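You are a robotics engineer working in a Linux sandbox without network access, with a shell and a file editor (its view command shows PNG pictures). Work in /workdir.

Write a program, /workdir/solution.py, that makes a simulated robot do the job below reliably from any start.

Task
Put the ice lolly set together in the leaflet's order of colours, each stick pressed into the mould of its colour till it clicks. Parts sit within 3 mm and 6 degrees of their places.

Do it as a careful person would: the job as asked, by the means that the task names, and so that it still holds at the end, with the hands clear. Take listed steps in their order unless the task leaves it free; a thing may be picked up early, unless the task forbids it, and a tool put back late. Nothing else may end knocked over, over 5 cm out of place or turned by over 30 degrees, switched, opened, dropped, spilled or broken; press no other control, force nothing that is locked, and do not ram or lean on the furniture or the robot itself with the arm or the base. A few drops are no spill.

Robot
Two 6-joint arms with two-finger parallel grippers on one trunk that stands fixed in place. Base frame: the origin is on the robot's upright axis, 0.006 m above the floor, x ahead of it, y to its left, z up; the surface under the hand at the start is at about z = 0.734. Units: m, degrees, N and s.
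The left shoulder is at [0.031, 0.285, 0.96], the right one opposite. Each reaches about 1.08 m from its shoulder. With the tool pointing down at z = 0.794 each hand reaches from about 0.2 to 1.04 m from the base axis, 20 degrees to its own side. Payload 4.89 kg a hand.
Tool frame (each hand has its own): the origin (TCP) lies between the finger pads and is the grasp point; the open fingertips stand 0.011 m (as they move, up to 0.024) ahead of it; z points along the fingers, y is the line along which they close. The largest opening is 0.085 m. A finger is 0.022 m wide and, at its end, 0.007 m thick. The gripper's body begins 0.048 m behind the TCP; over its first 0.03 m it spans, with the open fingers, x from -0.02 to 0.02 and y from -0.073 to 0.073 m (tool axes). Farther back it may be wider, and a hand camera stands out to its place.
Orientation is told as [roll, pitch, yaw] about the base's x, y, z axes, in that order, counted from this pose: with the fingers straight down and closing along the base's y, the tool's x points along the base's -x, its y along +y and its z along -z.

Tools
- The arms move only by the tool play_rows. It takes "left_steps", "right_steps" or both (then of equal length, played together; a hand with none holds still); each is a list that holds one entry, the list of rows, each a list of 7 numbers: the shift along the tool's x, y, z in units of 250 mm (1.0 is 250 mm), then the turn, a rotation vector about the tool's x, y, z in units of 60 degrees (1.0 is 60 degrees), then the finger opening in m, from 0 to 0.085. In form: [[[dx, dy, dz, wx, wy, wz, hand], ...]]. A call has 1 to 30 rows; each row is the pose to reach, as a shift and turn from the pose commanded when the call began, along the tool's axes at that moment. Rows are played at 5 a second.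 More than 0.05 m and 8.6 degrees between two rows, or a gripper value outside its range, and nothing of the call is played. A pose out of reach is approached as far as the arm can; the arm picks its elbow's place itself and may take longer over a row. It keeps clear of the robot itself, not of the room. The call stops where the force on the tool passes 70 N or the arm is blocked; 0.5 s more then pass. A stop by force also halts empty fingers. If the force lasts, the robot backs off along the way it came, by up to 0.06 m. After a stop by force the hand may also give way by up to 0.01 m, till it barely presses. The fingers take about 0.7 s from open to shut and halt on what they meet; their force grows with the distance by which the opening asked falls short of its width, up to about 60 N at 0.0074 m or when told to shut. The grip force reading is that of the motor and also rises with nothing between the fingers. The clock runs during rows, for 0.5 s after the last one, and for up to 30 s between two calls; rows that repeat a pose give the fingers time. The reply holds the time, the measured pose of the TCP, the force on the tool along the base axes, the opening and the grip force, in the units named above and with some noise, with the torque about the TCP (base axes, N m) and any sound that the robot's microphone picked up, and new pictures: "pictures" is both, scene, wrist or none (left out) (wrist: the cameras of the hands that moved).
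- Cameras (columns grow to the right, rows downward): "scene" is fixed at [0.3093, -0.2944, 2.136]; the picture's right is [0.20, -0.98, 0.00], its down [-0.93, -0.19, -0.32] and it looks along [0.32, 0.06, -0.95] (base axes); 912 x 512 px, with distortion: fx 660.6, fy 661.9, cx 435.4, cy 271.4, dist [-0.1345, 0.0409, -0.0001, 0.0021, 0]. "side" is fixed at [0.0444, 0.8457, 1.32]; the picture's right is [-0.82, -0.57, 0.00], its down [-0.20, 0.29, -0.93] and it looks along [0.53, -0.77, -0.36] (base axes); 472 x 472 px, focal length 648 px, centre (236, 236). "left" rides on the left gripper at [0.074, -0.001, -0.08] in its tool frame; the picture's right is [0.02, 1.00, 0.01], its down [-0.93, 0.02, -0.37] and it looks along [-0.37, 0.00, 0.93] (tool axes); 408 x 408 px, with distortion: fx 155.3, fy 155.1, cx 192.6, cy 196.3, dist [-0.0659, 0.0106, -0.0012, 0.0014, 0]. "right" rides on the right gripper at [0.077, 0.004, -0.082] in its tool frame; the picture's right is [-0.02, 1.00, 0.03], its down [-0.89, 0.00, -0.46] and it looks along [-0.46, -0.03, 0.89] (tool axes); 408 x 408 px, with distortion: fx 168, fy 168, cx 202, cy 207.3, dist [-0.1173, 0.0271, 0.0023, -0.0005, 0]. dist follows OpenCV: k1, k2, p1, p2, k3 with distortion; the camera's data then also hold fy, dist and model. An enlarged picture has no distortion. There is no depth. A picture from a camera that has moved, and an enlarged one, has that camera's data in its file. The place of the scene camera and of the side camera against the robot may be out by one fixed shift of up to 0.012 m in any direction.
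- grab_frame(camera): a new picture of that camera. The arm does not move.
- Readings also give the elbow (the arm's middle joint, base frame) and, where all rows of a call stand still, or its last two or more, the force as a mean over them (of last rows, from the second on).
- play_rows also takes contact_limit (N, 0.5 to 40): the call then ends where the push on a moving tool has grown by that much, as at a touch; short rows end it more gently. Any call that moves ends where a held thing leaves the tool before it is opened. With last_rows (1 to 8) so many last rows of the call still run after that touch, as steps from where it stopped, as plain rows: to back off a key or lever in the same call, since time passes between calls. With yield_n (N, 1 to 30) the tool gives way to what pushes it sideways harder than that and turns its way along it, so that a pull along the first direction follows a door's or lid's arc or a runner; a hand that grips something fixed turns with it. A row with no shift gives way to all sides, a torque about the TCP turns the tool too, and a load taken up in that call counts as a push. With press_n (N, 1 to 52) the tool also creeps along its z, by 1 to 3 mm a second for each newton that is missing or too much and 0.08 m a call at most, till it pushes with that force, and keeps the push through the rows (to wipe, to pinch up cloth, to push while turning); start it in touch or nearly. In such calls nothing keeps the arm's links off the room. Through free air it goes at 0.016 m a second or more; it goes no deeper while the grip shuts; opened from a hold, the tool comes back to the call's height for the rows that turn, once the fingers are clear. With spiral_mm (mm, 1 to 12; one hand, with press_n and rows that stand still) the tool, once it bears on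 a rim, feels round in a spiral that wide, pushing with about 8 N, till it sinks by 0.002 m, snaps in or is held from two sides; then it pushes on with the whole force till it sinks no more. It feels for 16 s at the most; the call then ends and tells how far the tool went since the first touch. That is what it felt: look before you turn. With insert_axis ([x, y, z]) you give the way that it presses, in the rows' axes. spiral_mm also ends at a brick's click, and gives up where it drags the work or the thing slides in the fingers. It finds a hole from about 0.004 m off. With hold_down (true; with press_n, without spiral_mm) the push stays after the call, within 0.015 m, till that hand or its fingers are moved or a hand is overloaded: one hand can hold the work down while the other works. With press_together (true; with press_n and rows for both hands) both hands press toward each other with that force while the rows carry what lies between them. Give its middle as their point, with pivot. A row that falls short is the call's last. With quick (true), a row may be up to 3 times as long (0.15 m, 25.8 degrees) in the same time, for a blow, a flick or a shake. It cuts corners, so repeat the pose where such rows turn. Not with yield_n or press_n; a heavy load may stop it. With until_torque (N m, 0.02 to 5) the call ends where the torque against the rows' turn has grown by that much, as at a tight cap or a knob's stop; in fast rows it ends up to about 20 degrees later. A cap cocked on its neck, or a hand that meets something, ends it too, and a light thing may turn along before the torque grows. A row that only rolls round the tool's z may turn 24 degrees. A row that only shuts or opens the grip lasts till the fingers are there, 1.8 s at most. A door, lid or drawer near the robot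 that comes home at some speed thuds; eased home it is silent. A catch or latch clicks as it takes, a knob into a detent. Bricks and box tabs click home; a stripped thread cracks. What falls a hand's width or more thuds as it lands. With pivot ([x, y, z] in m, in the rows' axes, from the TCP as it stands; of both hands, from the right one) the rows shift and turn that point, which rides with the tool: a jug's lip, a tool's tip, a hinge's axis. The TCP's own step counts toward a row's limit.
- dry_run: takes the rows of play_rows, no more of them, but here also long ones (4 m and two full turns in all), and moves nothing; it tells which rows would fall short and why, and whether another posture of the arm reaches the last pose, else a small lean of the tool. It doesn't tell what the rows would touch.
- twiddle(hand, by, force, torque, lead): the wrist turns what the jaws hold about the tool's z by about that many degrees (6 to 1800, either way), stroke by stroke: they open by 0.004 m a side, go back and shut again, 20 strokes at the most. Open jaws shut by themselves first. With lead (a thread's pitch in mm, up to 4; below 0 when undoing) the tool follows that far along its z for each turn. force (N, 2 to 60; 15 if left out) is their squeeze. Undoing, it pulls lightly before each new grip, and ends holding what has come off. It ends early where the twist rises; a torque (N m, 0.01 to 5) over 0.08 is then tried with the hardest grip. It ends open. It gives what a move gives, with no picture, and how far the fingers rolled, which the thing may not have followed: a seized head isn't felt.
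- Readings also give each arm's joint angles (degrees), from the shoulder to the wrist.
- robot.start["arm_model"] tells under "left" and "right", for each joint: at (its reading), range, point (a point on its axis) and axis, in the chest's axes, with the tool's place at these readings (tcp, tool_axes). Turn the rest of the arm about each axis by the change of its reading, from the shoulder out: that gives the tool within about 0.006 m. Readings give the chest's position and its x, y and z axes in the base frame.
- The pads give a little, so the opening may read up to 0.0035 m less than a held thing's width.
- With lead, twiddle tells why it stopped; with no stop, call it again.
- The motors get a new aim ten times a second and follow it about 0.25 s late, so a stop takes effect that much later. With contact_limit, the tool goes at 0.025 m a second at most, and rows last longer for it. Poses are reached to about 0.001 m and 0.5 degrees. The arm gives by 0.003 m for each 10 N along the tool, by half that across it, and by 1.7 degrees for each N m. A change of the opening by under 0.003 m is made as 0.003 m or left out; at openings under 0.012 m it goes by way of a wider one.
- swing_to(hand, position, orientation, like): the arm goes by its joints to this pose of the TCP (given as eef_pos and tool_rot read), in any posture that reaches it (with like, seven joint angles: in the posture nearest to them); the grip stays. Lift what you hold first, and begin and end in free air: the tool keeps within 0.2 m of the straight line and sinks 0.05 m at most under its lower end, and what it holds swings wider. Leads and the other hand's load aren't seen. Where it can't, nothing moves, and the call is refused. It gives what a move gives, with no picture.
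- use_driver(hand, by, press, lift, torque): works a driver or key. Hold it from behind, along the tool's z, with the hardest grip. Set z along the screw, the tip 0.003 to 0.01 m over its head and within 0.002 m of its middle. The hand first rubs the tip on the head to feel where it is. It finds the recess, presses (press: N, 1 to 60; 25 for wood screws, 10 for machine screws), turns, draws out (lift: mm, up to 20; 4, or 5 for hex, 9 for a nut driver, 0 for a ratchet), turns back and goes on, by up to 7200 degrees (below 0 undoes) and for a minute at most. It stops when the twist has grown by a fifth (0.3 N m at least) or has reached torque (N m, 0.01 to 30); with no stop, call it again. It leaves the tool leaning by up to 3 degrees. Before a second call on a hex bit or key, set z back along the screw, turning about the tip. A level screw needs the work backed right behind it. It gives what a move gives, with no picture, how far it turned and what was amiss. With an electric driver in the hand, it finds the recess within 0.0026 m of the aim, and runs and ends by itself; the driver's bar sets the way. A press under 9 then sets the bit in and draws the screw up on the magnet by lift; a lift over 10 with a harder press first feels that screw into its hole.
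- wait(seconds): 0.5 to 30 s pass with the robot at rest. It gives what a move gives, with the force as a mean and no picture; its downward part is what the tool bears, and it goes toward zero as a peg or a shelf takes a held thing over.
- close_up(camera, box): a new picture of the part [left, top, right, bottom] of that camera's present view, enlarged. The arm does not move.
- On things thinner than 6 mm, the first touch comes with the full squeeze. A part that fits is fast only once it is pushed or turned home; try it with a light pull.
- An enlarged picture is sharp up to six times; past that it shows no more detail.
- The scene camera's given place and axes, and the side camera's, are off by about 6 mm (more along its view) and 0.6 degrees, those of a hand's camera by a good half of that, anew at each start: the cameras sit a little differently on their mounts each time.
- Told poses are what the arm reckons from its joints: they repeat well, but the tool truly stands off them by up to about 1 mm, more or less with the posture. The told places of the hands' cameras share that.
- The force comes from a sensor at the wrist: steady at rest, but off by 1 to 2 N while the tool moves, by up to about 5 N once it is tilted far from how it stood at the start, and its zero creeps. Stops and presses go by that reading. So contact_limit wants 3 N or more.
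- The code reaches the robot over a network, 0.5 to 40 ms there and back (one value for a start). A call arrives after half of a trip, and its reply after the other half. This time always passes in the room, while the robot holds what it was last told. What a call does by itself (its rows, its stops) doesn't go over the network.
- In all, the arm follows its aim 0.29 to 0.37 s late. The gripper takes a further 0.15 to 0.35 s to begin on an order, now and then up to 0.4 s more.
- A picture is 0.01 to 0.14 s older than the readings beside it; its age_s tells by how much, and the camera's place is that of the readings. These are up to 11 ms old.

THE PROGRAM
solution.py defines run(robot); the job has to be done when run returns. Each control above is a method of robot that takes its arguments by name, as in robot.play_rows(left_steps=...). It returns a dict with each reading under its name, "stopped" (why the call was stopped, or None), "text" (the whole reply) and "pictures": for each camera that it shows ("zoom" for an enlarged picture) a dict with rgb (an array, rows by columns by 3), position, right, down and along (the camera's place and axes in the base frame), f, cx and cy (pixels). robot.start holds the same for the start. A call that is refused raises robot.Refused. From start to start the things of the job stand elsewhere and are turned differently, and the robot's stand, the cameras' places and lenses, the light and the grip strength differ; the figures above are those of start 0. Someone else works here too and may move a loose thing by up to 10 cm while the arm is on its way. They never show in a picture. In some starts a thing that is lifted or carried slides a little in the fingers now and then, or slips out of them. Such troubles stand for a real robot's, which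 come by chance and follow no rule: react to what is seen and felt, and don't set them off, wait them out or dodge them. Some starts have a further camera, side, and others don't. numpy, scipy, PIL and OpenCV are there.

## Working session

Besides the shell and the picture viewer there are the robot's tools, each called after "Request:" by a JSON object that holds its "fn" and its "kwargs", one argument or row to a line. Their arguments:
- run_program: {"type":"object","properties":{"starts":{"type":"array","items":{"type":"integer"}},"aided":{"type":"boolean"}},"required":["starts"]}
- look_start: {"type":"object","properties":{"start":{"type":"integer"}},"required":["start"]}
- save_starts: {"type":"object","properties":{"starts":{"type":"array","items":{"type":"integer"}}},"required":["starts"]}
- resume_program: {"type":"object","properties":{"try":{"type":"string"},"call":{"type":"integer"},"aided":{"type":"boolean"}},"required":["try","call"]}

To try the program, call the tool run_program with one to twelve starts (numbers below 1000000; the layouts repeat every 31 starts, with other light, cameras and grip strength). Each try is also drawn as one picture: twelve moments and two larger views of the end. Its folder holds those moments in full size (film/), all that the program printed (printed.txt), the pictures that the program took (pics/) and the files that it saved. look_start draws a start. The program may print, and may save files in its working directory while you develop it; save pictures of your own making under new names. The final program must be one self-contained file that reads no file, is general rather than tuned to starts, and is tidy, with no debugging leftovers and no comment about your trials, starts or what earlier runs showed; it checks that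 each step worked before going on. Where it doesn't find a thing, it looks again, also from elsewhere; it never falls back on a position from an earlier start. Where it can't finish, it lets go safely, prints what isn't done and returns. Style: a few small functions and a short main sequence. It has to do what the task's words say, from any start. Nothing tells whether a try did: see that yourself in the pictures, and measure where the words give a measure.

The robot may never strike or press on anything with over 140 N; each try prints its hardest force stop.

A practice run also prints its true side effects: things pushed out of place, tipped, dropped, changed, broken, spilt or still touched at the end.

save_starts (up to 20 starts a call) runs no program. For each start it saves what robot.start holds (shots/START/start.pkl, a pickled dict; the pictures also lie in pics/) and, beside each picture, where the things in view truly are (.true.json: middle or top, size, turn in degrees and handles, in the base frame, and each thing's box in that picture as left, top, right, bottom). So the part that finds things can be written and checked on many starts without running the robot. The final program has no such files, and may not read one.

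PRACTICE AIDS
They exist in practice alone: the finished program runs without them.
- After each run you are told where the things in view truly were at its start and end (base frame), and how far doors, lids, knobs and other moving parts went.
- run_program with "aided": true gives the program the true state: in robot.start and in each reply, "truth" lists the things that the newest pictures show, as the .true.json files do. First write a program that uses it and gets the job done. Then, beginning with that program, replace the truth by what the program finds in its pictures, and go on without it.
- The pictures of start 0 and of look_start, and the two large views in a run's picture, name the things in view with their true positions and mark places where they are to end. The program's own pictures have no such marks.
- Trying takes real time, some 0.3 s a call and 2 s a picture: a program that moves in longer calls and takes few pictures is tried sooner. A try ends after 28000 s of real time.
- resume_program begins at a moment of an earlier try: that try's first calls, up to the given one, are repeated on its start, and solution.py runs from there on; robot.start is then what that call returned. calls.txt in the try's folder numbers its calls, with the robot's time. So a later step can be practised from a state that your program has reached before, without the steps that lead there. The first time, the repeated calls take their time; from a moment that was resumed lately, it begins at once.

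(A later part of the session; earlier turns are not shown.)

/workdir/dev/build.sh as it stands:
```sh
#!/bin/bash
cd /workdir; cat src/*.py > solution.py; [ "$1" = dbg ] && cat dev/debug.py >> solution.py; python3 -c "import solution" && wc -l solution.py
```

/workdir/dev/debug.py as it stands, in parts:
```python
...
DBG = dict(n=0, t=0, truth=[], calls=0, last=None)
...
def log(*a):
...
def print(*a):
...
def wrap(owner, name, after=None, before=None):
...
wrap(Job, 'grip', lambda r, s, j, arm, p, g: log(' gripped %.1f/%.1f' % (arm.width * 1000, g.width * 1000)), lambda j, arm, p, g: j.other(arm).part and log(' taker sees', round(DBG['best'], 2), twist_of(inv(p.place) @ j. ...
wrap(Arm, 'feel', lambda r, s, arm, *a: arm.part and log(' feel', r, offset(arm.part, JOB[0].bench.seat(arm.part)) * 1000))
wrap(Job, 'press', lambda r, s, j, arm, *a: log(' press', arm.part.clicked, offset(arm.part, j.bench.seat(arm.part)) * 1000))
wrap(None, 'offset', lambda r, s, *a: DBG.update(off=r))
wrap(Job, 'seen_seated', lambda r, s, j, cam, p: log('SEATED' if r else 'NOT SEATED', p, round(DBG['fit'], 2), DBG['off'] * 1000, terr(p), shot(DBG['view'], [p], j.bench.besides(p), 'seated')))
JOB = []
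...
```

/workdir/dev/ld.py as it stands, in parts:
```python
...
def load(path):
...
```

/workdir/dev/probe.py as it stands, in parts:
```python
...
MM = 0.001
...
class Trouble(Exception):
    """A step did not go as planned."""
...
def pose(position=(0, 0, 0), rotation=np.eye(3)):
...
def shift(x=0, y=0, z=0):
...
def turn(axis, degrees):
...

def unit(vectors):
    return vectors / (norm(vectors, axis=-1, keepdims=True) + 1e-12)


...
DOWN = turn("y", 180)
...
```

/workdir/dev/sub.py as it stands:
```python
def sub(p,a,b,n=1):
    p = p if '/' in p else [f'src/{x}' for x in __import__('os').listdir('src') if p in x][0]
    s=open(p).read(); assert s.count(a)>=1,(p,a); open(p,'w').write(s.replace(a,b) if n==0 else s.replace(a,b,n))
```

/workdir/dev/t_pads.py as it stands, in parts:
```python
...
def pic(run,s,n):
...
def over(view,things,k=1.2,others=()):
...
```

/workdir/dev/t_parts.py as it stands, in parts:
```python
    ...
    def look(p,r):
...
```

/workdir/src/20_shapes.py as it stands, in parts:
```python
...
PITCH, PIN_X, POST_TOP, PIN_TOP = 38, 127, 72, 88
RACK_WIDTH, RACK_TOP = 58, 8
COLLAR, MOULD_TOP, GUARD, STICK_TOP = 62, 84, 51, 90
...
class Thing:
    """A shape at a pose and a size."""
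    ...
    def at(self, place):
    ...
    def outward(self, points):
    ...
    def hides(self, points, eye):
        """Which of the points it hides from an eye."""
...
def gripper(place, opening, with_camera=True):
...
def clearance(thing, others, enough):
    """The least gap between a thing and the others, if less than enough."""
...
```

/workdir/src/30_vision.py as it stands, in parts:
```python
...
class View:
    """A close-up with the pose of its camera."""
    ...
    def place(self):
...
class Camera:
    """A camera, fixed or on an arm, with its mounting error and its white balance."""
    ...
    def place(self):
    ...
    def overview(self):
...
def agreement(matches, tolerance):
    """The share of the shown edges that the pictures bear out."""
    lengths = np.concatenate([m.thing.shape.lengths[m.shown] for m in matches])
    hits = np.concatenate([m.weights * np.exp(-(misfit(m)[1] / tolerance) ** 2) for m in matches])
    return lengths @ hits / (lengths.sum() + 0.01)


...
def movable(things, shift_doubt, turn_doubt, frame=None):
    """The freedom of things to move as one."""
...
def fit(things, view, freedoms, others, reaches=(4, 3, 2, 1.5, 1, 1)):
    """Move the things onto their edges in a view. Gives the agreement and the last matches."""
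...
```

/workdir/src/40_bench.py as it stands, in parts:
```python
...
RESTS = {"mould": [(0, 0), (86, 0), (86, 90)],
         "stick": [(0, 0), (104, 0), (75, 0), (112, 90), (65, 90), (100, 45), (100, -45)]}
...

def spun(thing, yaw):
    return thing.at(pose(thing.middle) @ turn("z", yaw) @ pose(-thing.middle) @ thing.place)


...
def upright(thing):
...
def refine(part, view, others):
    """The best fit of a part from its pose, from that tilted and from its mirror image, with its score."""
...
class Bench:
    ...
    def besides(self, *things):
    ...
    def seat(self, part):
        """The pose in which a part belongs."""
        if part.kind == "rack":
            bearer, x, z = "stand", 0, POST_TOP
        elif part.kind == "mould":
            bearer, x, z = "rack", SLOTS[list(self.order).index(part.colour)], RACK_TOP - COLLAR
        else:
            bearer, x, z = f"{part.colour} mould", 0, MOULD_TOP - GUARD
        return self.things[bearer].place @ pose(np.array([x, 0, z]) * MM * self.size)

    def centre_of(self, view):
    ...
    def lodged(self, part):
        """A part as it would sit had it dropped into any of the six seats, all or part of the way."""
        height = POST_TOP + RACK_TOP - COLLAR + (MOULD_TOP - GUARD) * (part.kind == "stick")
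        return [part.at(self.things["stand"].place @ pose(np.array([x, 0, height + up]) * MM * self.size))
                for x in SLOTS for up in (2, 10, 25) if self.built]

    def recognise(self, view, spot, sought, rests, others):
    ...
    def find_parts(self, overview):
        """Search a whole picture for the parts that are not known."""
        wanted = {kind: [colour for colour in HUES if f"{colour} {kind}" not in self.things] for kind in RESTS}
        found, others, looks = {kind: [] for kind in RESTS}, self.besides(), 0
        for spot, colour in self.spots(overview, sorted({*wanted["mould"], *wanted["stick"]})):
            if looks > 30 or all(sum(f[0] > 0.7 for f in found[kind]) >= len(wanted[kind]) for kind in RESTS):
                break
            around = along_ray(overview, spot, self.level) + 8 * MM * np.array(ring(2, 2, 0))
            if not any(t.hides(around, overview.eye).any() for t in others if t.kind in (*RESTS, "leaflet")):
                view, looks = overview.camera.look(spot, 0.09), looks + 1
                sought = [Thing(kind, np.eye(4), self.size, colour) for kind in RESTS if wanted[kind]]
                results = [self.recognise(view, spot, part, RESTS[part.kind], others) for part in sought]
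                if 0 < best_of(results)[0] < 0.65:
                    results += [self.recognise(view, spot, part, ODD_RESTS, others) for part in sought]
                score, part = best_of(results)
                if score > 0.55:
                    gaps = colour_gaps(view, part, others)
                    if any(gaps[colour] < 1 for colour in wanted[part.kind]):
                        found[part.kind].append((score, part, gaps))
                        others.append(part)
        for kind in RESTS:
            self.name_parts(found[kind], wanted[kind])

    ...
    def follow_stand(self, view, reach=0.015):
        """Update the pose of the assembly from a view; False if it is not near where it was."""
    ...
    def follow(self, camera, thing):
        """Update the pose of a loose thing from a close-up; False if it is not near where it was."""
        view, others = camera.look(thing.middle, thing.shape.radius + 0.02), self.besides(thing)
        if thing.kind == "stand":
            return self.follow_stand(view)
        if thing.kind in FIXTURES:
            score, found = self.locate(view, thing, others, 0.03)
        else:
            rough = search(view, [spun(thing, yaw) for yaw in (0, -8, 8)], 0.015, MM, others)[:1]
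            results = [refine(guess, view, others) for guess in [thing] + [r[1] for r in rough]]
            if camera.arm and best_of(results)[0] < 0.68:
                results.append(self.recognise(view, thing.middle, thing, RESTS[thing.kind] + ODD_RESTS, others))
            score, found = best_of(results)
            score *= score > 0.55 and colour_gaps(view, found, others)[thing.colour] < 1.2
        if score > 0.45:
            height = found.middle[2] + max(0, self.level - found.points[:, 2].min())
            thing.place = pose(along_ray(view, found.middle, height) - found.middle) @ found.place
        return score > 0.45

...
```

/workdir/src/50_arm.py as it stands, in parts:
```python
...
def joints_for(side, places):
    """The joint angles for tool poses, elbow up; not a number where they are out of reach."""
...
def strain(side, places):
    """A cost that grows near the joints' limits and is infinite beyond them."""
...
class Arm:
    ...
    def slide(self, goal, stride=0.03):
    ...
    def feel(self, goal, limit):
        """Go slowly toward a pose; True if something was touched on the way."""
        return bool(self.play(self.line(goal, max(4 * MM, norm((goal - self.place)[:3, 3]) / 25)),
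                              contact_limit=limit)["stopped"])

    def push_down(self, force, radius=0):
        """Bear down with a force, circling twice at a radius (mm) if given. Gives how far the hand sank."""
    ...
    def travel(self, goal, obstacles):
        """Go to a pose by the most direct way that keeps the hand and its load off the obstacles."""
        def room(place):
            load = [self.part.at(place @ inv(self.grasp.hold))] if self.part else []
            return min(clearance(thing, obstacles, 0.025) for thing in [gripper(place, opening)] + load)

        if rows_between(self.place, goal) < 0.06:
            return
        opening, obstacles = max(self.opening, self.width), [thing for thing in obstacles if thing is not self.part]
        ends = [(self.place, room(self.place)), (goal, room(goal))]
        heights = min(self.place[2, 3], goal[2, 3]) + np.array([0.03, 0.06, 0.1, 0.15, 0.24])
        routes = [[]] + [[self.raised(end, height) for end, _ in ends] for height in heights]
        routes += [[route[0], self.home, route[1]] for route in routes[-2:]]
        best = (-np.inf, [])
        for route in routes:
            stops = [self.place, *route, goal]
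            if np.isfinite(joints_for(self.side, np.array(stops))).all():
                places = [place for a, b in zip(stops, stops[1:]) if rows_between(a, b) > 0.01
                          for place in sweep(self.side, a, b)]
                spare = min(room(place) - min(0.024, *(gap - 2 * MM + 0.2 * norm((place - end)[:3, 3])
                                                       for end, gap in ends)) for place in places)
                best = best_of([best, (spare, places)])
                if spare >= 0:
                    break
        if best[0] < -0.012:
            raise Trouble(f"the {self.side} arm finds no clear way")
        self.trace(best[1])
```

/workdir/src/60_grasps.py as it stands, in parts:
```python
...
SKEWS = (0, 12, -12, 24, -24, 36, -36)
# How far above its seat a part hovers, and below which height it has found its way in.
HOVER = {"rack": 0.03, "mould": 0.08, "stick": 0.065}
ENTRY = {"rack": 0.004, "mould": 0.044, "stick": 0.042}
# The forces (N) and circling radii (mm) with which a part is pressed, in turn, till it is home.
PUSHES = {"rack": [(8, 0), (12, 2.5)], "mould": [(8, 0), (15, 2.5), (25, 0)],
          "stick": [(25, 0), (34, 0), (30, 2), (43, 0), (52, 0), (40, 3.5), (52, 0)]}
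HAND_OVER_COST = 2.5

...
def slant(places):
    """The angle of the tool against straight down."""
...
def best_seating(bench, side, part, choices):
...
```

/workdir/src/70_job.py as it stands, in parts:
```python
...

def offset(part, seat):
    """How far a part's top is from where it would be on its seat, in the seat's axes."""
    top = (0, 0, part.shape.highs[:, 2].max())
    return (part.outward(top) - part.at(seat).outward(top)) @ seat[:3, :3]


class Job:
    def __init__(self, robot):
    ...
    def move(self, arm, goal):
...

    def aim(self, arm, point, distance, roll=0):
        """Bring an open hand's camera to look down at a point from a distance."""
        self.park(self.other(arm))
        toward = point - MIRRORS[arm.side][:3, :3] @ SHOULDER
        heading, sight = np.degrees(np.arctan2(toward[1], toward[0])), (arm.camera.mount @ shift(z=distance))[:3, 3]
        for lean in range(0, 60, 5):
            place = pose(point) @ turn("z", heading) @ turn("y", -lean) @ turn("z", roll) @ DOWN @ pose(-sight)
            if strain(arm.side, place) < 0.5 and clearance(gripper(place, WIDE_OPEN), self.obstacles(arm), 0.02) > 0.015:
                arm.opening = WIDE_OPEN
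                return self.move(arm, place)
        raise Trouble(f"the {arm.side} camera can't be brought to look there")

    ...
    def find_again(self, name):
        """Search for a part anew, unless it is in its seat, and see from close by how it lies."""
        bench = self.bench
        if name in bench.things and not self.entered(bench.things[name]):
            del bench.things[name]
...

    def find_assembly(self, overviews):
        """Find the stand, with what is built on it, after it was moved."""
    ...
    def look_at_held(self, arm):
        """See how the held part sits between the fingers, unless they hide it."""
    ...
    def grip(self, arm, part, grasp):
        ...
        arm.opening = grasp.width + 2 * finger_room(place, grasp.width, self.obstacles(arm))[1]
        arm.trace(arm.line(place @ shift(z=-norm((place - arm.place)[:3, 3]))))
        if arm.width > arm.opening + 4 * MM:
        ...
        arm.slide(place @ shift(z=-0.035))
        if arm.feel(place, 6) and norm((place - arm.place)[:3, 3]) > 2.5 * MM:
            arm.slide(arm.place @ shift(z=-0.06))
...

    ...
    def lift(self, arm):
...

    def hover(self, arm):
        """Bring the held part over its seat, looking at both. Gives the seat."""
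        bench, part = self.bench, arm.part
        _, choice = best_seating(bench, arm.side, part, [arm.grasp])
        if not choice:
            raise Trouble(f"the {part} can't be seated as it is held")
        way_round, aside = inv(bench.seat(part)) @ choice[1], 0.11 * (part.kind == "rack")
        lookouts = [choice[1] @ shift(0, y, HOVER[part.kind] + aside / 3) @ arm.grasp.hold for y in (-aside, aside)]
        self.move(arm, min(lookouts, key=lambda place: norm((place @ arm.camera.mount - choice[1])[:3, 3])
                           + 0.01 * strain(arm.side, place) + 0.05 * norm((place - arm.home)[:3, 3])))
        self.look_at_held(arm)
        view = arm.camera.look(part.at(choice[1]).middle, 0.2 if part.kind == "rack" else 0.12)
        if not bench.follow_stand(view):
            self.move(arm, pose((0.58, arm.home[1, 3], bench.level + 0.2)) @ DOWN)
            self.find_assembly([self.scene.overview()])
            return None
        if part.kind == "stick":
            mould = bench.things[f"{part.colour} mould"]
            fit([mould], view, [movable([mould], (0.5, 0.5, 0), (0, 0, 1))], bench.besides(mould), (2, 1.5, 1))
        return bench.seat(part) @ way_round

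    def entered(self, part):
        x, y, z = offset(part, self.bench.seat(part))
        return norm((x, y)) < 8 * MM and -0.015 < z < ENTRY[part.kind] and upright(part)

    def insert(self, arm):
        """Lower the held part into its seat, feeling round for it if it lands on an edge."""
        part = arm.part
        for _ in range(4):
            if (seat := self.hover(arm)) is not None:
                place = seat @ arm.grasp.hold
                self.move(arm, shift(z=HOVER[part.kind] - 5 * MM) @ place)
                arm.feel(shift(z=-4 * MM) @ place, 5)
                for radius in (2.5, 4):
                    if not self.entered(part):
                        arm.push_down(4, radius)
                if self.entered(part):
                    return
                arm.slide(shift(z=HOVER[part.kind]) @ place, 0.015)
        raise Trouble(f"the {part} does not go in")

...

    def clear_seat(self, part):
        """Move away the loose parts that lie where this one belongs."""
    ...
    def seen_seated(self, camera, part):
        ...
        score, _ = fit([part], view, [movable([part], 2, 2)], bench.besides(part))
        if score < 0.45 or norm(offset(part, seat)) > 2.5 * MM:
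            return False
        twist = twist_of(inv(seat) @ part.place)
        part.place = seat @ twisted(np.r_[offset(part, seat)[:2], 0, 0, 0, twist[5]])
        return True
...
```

View /workdir/v/a.jpg

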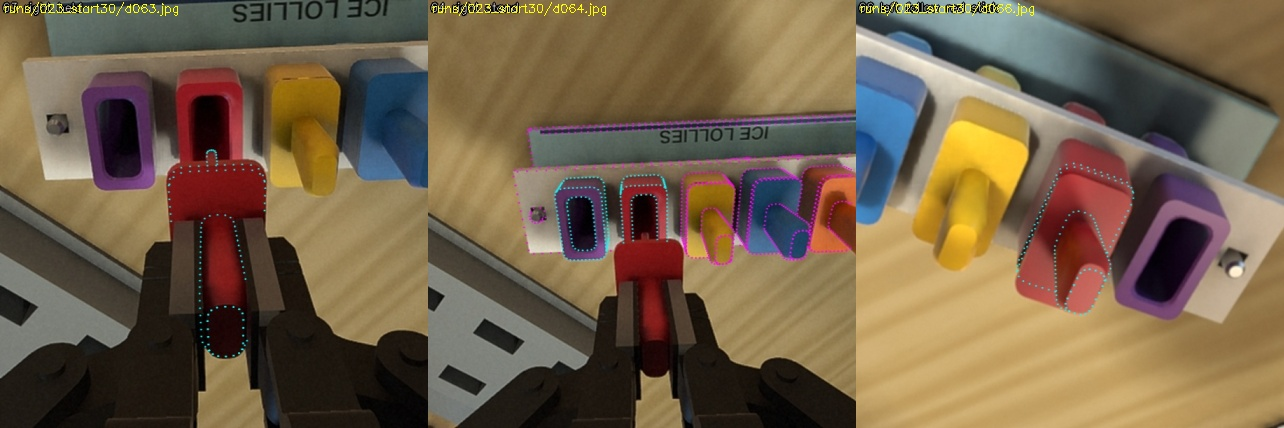

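```bash
cd /workdir && dev/lg 023 30 321 420 170; cat runs/023_*/log.txt | grep " held " | sed -E 's/^.*held ([0-9.]+) slid \[([^]]*)\] err \[([^]]*)\] tilt ([0-9]+)\/([0-9]+).*/\1 \2 \3 \4 \5/' | awk 'NF==12{e=sqrt($8*$8+$9*$9+$10*$10); s=sqrt($2*$2+$4*$4); n++; if(e>2.5||s>2) print $0, "e",e} END{print n}' | tr -s ' '
```

```text
[592 #321] stand True 0.71 moved [-0.1 0.1 0.3] d69
[605 #358] found [('red stick', 0.63, 0.0)]
[605 #358] surveyed, missing [] level 0.7338 size 0.9771
[623 #360] follow left red stick False 0.75 moved [0. 0. 0.] err [29. -31.6 -50.5] tilt 176/11 d70
[623 #360] plan red stick right low w4 skew 0 lean 180 cost 0.2 slant 4 room [0. 6.] 0.5s
[651 #365] follow right red stick False 0.33 moved [0. 0. 0.] err [29. -31.6 -50.5] tilt 176/11 d71
[651 #365] !! red stick: the red stick is not where it was
[663 #371] stand True 0.71 moved [-0. 0.1 0.2] d72
[680 #411] found [('red stick', 0.62, 0.3)]
[680 #411] surveyed, missing [] level 0.7338 size 0.9771
[706 #415] follow right red stick False 0.26 moved [0. 0. 0.] err [40.3 -44.7 -61.2] tilt 42/11 d73
[706 #415] plan red stick right top w11 skew 0 lean 40 cost 0.9 slant 3 room [0.3 3. ] 1.2s
[716 #417] follow right red stick False 0.48 moved [0. 0. 0.] err [40.3 -44.7 -61.2] tilt 42/11 d74
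[716 #417] !! red stick: the red stick is not where it was
0.75 0.2 0. 2.9 0.1 -0.3 0.1 0.6 -0.2 -0.7 0 0 e 0.943398
0.78 0.3 -0.1 5.3 0.4 -0.1 0.2 0.3 -0.1 -0.5 0 0 e 0.591608
0.78 -0. 0.1 2.8 0.1 -0.6 0.1 0.2 -0.6 -0.2 58 58 e 0.663325
0.62 3.4 -0.1 3.6 -0.1 -6.8 0. 1.4 0.7 -1.2 7 3 e 1.97231
0.78 -2.6 -0.2 1.2 -0.2 0.3 0.1 -0.6 0. -0.2 0 1 e 0.632456
0.82 2. -0.1 -0.4 -0.2 -1.1 0.2 -0.1 -1.3 -1. 90 89 e 1.64317
0.6 -4.7 0.1 -0.7 0. 1.9 0.1 -2.5 3. -3.6 2 0 e 5.31131
0.75 -0.9 -0. 4.1 -0.1 0.2 -0.2 0.1 0.5 -0.4 0 0 e 0.648074
0.75 -0.8 0. 5.9 0.1 -0.6 0. 0. 0.4 -0.6 1 0 e 0.72111
0.71 0. 0.1 9.4 0.2 -0.1 0. 0.3 1. -0.4 1 1 e 1.11803
0.6 -5.5 0.1 0.9 0.1 18.9 0.3 -0.3 -1.1 -1.7 59 58 e 2.04695
0.5 0. 0. 0. 0. -0. 0. -2.8 -12.1 14. 52 80 e 18.715
0.87 1.3 0.1 2.3 -0.1 -3.7 0.1 -0.3 0.5 -0.5 46 46 e 0.768115
0.77 -0.7 0.1 5.7 -0.1 -0.2 -0. 0.2 -0.5 0.8 0 0 e 0.964365
0.79 0.2 -0.3 2.1 0.5 0. 0. 0.2 -0.8 0.2 1 0 e 0.848528
0.78 -0.3 -0.1 4.8 0.4 2.7 0.3 0.2 -1.1 0.7 3 3 e 1.31909
0.69 -0.7 -0.1 3.8 0.6 0.5 0.2 0.3 -1. 0.2 1 1 e 1.06301
0.57 -0.2 0. 0.3 -0. -20.6 -0.1 5.1 -1.9 11.6 33 56 e 12.8133
0.65 -7.1 -0.4 -1. -0.4 9. -0.1 1.8 -0.3 -2. 9 1 e 2.7074
0.82 -1.3 -0.4 -1.7 -0.2 0.9 -0.1 0.5 -0.1 0.2 1 0 e 0.547723
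214
```

```bash
cd /workdir && export OMP_NUM_THREADS=1 && python3 - <<'E'
import sys; sys.path.insert(0,'dev')
from sub import sub
s=open('src/70_job.py').read()
a=s.index('    def hover(self, arm):'); b=s.index('    def clear_seat(self, part):')
new='''    def hover(self, arm):
        """Bring the held part to where its seat can be seen from above."""
        part = arm.part
        _, choice = best_seating(self.bench, arm.side, part, [arm.grasp])
        if not choice:
            raise Trouble(f"the {part} can't be seated as it is held")
        seat, aside = choice[1], 0.11 * (part.kind == "rack")
        lookouts = [seat @ shift(0, y, HOVER[part.kind] + aside / 3) @ arm.grasp.hold for y in (-aside, aside)]
        self.move(arm, min(lookouts, key=lambda place: 100 * distance(place @ arm.camera.mount, seat)
                           + 5 * distance(place, arm.home) + strain(arm.side, place)))

    def sight_seat(self, arm):
        """Look at the held part and at its seat; False if the stand is not there."""
        bench, part = self.bench, arm.part
        self.look_at_held(arm)
        view = arm.camera.look(part.at(bench.seat(part)).middle, 0.2 if part.kind == "rack" else 0.12)
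        if not bench.follow_stand(view):
            return False
        if part.kind == "stick":
            mould = bench.things[f"{part.colour} mould"]
            fit([mould], view, [movable([mould], (0.5, 0.5, 0), (0, 0, 1))], bench.besides(mould), (2, 1.5, 1))
        return True

    def over_seat(self, arm, height):
        return shift(z=height) @ self.bench.seat(arm.part) @ arm.grasp.hold

    def lower(self, arm):
        """Lower the held part, circling lightly where it lands on an edge; True if it found its way in."""
        bench, part = self.bench, arm.part
        arm.feel(self.over_seat(arm, -4 * MM), 5)
        for radius in (2.5, 4.5):
            if not bench.entered(part):
                arm.push_down(4, radius)
        if part.kind == "stick" and not part.clicked and bench.offset(part)[2] < 0.012:
            arm.push_down(4, 3.5)
        return bench.entered(part)

    def insert(self, arm):
        for _ in range(4):
            self.hover(arm)
            if self.sight_seat(arm):
                self.move(arm, self.over_seat(arm, HOVER[arm.part.kind] - 5 * MM))
                if self.lower(arm):
                    return
                arm.slide(self.over_seat(arm, HOVER[arm.part.kind]), 0.015)
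            else:
                self.move(arm, pose((0.58, arm.home[1, 3], self.bench.level + 0.2)) @ DOWN)
                self.find_assembly([self.scene.overview()])
        raise Trouble(f"the {arm.part} does not go in")

    def straighten(self, arm):
        """Draw a part that sits askew in its seat back a little, and lower it straight."""
        arm.slide(self.over_seat(arm, 0.012), 0.004)
        self.sight_seat(arm)
        arm.slide(self.over_seat(arm, 0.012), 0.004)
        self.lower(arm)

    def press(self, arm):
        """Press the held part home, harder whenever it stalls. A stick is home when it clicks."""
        def home():
            return part.clicked if part.kind == "stick" else self.bench.offset(part)[2] < 2 * MM

        part = arm.part
        if not home():
            for force in PUSHES[part.kind]:
                while not home() and arm.push_down(force) > 3 * MM:
                    pass
            arm.push_down(6)

'''
open('src/70_job.py','w').write(s[:a]+new+s[b:])
sub('70_', '''def offset(part, seat):
    """How far a part's top is from where it would be on its seat, in the seat's axes."""
    top = (0, 0, part.shape.highs[:, 2].max())
    return (part.outward(top) - part.at(seat).outward(top)) @ seat[:3, :3]


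''', '')
sub('70_', '''        if not self.entered(part):
            self.lift(arm)''', '''        if bench.entered(part):
            self.straighten(arm)
        else:
            self.lift(arm)''')
sub('70_', 'not self.entered(bench.things[name])', 'not bench.entered(bench.things[name])')
sub('70_', 'norm(offset(part, seat)) > 2.5', 'norm(bench.offset(part)) > 2.5')
sub('70_', 'np.r_[offset(part, seat)[:2]', 'np.r_[bench.offset(part)[:2]')
sub('70_', "place @ shift(z=-norm((place - arm.place)[:3, 3]))", "place @ shift(z=-distance(place, arm.place))")
sub('70_', "norm((place - arm.place)[:3, 3]) > 2.5", "distance(place, arm.place) > 2.5")
sub('50_', "norm((goal - self.place)[:3, 3])", "distance(goal, self.place)")
sub('50_', "norm((place - end)[:3, 3])", "distance(place, end)")
sub('70_', "def aim(self, arm, point, distance, roll=0):", "def aim(self, arm, point, away, roll=0):")
sub('70_', "shift(z=distance))[:3, 3]", "shift(z=away))[:3, 3]")
sub('10_', '''def unit(''', '''def distance(first, second):
    return norm((first - second)[:3, 3])


def unit(''')
sub('40_', '''        """The pose in which a part belongs."""''', '''        """The pose in which a part belongs, the nearer way round."""''')
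sub('40_', '''        return self.things[bearer].place @ pose(np.array([x, 0, z]) * MM * self.size)
''', '''        seat = self.things[bearer].place @ pose(np.array([x, 0, z]) * MM * self.size)
        return seat @ turn("z", 180 * (seat[:3, 0] @ part.place[:3, 0] < 0))

    def offset(self, part):
        """How far a part's top is from where it would be on its seat, in the seat's axes."""
        seat, top = self.seat(part), (0, 0, part.shape.highs[:, 2].max())
        return (part.outward(top) - part.at(seat).outward(top)) @ seat[:3, :3]

    def entered(self, part):
        x, y, z = self.offset(part)
        return abs(x) < 0.008 and abs(y) < 0.013 and -0.015 < z < ENTRY[part.kind] and upright(part)
''')
sub('60_', '''# How far above its seat a part hovers, and below which height it has found its way in.
HOVER = {"rack": 0.03, "mould": 0.08, "stick": 0.065}
ENTRY = {"rack": 0.004, "mould": 0.044, "stick": 0.042}
# The forces (N) and circling radii (mm) with which a part is pressed, in turn, till it is home.
PUSHES = {"rack": [(8, 0), (12, 2.5)], "mould": [(8, 0), (15, 2.5), (25, 0)],
          "stick": [(25, 0), (34, 0), (30, 2), (43, 0), (52, 0), (40, 3.5), (52, 0)]}
''', '')
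sub('40_', '''

def spun(''', '''
# How far above its seat a part hovers, below which height it is on its way in, and the forces that press it.
HOVER = {"rack": 0.03, "mould": 0.08, "stick": 0.065}
ENTRY = {"rack": 0.004, "mould": 0.044, "stick": 0.042}
PUSHES = {"rack": [10], "mould": [10, 25], "stick": [25, 34, 43, 52]}


def spun(''')
sub('40_', '''        """A part as it would sit had it dropped into any of the six seats, all or part of the way."""
        height = POST_TOP + RACK_TOP - COLLAR + (MOULD_TOP - GUARD) * (part.kind == "stick")
        return [part.at(self.things["stand"].place @ pose(np.array([x, 0, height + up]) * MM * self.size))
                for x in SLOTS for up in (2, 10, 25) if self.built]
''', '''        """A part as it would sit, straight or cocked, had it dropped into any of the six seats."""
        rim, shoulder = (MOULD_TOP - COLLAR, GUARD) if part.kind == "stick" else (0, COLLAR)
        return [part.at(self.things["stand"].place @ pose(np.array([x, 0, POST_TOP + RACK_TOP + rim + up]) * MM * self.size)
                        @ turn("x", tilt) @ shift(z=-shoulder * MM * self.size))
                for x in SLOTS for up, tilt in ((2, 0), (10, 0), (25, 0), (4, -10), (4, 10)) if self.built]
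''')
sub('40_', '''            results = [refine(guess, view, others) for guess in [thing] + [r[1] for r in rough]]
''', '''            lodged = [guess for guess in self.lodged(thing) if norm(guess.middle - thing.middle) < 0.015]
            results = [refine(guess, view, others) for guess in [thing, *lodged] + [r[1] for r in rough]]
''')
sub('40_', '''            if not any(t.hides(around, overview.eye).any() for t in others if t.kind in (*RESTS, "leaflet")):
''', '''            known = [thing for thing in others if thing.kind in (*RESTS, "leaflet") and thing not in self.built]
            if not any(thing.hides(around, overview.eye).any() for thing in known):
''')
sub('30_', "return lengths @ hits / (lengths.sum() + 0.01)", "return lengths @ hits / max(lengths.sum() + 0.01, 0.12)")
sub('dev/debug.py', "offset(arm.part, JOB[0].bench.seat(arm.part))", "JOB[0].bench.offset(arm.part)")
sub('dev/debug.py', "offset(arm.part, j.bench.seat(arm.part))", "j.bench.offset(arm.part)")
sub('dev/debug.py', "wrap(None, 'offset'", "wrap(Bench, 'offset'")
open('dev/debug.py','a').write('''def e3(t):
    c = [x['centre'] for x in DBG['truth'] if x['name'].endswith(t.kind)]
    return min([(t.middle - x) * 1000 for x in c], key=norm) if c else np.zeros(3)
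wrap(Job, 'sight_seat', lambda r, s, j, arm: r and arm.part.kind == 'stick' and log(' align', (e3(arm.part) - e3(j.bench.things[arm.part.colour + ' mould'])) @ j.bench.seat(arm.part)[:3, :3]))
''')
E
cat > dev/t_follow.py <<'E'
# t_follow.py RUN START CALL side "name" [benchfile-call] : replay a hand follow of a part that is at its seat
from t_pads import *
def camera(d,b,side,width=0.085):
    cam=Camera.__new__(Camera); cam.error,cam.gains,cam.mount=d['cams'][side]; cam.hues,cam.arm,cam.name=b.order,side!='scene',side
    def view(run,s,k):
        p=pic(run,s,k); return View(cam,p,[])
    return cam,view
def bench_at(run,s,k):
    f=[f for f in sorted(glob.glob(f'runs/{run}_start{s}/bench*')) if int(f[-8:-4])<=k][-1]
    return load(f)[0],pickle.load(open(f,'rb'))
if __name__=='__main__':
    ims=[]
    for a in sys.argv[1:]:
        run,s,k,side,name=a.split('/'); k=int(k); b,d=bench_at(run,s,k); cam,view=camera(d,b,side); v=view(run,s,k); cam.look=lambda *a:v
        t=b.things[name]; t.place=b.seat(t); r=b.follow(cam,t); print(a,r,b.offset(t)*1000,round(slant(t.place@DOWN)),round(refine(t,v,b.besides(t))[0],2)); ims.append(cv2.resize(over(v,[t],1.5),(500,500)))
    cv2.imwrite('v/a.jpg',np.hstack(ims))
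E
dev/build.sh dbg; python3 dev/t_follow.py "023/30/311/left/red stick" "023/30/313/left/red stick" "023/29/300/right/yellow stick" "023/29/302/right/yellow stick"
```

```text
1747 solution.py
023/30/311/left/red stick True [0.42 3.66 3.5 ] 10 0.8
023/30/313/left/red stick True [0.67 4.   3.44] 11 0.85
023/29/300/right/yellow stick True [-0.16 -5.96  3.48] 10 0.78
023/29/302/right/yellow stick True [-0.53 -6.92  3.1 ] 10 0.74
```

Request:
{"fn": "save_starts", "kwargs": {
  "starts": [33,64,95,126]
}}

```text
shots/33: start.pkl, pics/000_scene.true.json, pics/000_right.true.json, pics/000_left.true.json, pics/000_side.true.json
shots/64: start.pkl, pics/000_scene.true.json, pics/000_right.true.json, pics/000_left.true.json, pics/000_side.true.json
shots/95: start.pkl, pics/000_scene.true.json, pics/000_right.true.json, pics/000_left.true.json, pics/000_side.true.json
shots/126: start.pkl, pics/000_scene.true.json, pics/000_right.true.json, pics/000_left.true.json, pics/000_side.true.json
```

```bash
cd /workdir && ls shots | tr '\n' ' '; python3 - <<'E'
import json,glob,numpy as np
for d in sorted(glob.glob('shots/*'),key=lambda d:int(d.split('/')[1])):
    f=glob.glob(d+'/**/*scene*.true.json',recursive=True)
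    if not f: continue
    t=json.load(open(f[0])); t=t if isinstance(t,list) else t.get('things',t)
    P=[(x['name'][6:],x.get('centre') or x.get('middle')) for x in t if x['name'] in('lolly stick','lolly mould')]
    far=[(n,np.round(c,3).tolist()) for n,c in P if min(np.hypot(c[0]-.06,abs(c[1])-.42),9)>1.02]
    print(d,len(P),far) if far or len(P)<12 else None
E
```

```text
0 1 10 11 12 126 13 15 16 17 18 19 2 20 21 22 23 24 25 26 27 28 29 3 30 31 32 33 34 35 36 37 38 4 45 5 6 64 7 8 9 95 shots/2 12 [('stick', [1.152, -0.271, 0.763])]
shots/8 12 [('mould', [1.093, 0.25, 0.779])]
shots/9 12 [('stick', [1.057, -0.187, 0.745])]
shots/12 12 [('mould', [1.09, 0.272, 0.775])]
shots/16 12 [('mould', [1.095, 0.27, 0.778])]
shots/23 12 [('mould', [1.089, 0.285, 0.781])]
shots/30 12 [('mould', [1.106, 0.276, 0.774])]
shots/64 12 [('stick', [1.073, -0.24, 0.753])]
shots/95 12 [('stick', [1.08, -0.201, 0.753])]
```

```bash
cd /workdir && export OMP_NUM_THREADS=1 && cat dev/why.py; python3 - <<'E'
import sys; sys.path.insert(0,'dev')
from ld import *
b,arms=load(sorted(glob.glob('runs/023_start2/bench*'))[-1]); p=b.things['purple stick']
print(p.place, p.outward((0,0,0)), p.outward((0,0,.052)), b.level)
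for lean in (40,50,60,65,70,75,80,85):
    best=None
    for head in range(-40,60,5):
        xs=np.arange(0.9,1.3,0.002)
        P=np.array([pose((x,-0.285,b.level+0.005))@turn('z',head)@turn('y',-lean)@DOWN@shift(z=-0.022) for x in xs])
        J=joints_for('right',P); ok=np.isfinite(strain('right',P))
        if ok.any() and (best is None or xs[ok][-1]>best[0]): best=(xs[ok][-1],head,J[ok][-1], clearance(gripper(P[ok][-1],0.01),[Thing('table',shift(z=b.level))],0.05))
    print(lean,best)
E
```

```text
import sys; sys.path.insert(0,'/workdir/dev')
from ld import *
from collections import Counter
def why(b,arms,name):
    p=b.things[name]; print(name,'at',p.middle,'axis',p.place[:3,2],'x',p.place[:3,0], {str(t):round(1000*float(c),1) for t in b.obstacles(p) if (c:=clearance(p,[t],.05))<.049})
    rows=[]
    for g in grasps(p.kind,b.size):
        pl=p.place@g.hold
        if slant(pl)<80:
            st=min(float(sum(strain(a.side,q) for q in (pl,pl@shift(z=-.07),shift(z=.07)@pl))) for a in arms)
            st1=min(float(strain(a.side,pl)) for a in arms)
            if st1<np.inf:
                cl={str(t):round(1000*float(c),1) for t in b.obstacles() if (c:=clearance(gripper(pl,g.width+.003),[t],.004))<.003}
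                rows.append((min(cl.values(),default=3),'top' if g.top else 'low',round(g.width*1000),'z',round(g.hold[2,3]*1000),'lean',round(slant(g.hold)),'slant',round(slant(pl)),'strain',round(st,1),cl))
    for r in sorted(rows,key=lambda r:-r[0])[:6]: print('  ',*r)
    print('  reachable',len(rows))
if __name__=='__main__':
    b,arms=load(sorted(glob.glob(f'/workdir/runs/{sys.argv[1]}_start{sys.argv[2]}/bench*'))[int(sys.argv[4]) if len(sys.argv)>4 else -1]); why(b,arms,sys.argv[3])
[[-0.93 -0.14 -0.34  1.17]
 [-0.36  0.35  0.86 -0.31]
 [ 0.    0.93 -0.37  0.78]
 [ 0.    0.    0.    1.  ]] [ 1.17 -0.31  0.78] [ 1.15 -0.27  0.76] 0.7376231391644092
40 (np.float64(1.12), 10, array([ -1.83,  92.28,   6.78, 138.45,  82.43,  -9.12]), np.float64(-0.0022489230960694995))
50 (np.float64(1.1340000000000003), 5, array([ -1.09,  95.05,   7.73, 152.62,  85.34,  -3.93]), np.float64(-0.011785441447263234))
60 (np.float64(1.1380000000000003), 5, array([ -1.28,  98.88,   6.84, 165.57,  84.57,  -3.15]), np.float64(-0.03709773090682711))
65 (np.float64(1.1360000000000001), 10, array([ -2.77, 100.72,   6.63, 171.8 ,  78.44,  -5.47]), np.float64(-0.049321024408888525))
70 (np.float64(1.1300000000000003), 5, array([ -1.44, 102.81,   6.05, 178.75,  83.95,  -2.21]), np.float64(-0.06113090211526695))
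75 (np.float64(1.12), 5, array([ -1.51, 103.31,   8.83, 187.05,  83.71,  -1.69]), np.float64(-0.07243748372561776))
80 (np.float64(1.1100000000000003), 10, array([ -3.2 , 106.39,   6.11, 192.23,  77.01,  -2.33]), np.float64(-0.08315471932678542))
85 (np.float64(1.0940000000000003), 5, array([ -1.63, 106.96,   8.75, 200.67,  83.39,  -0.58]), np.float64(-0.09320104428460152))
```

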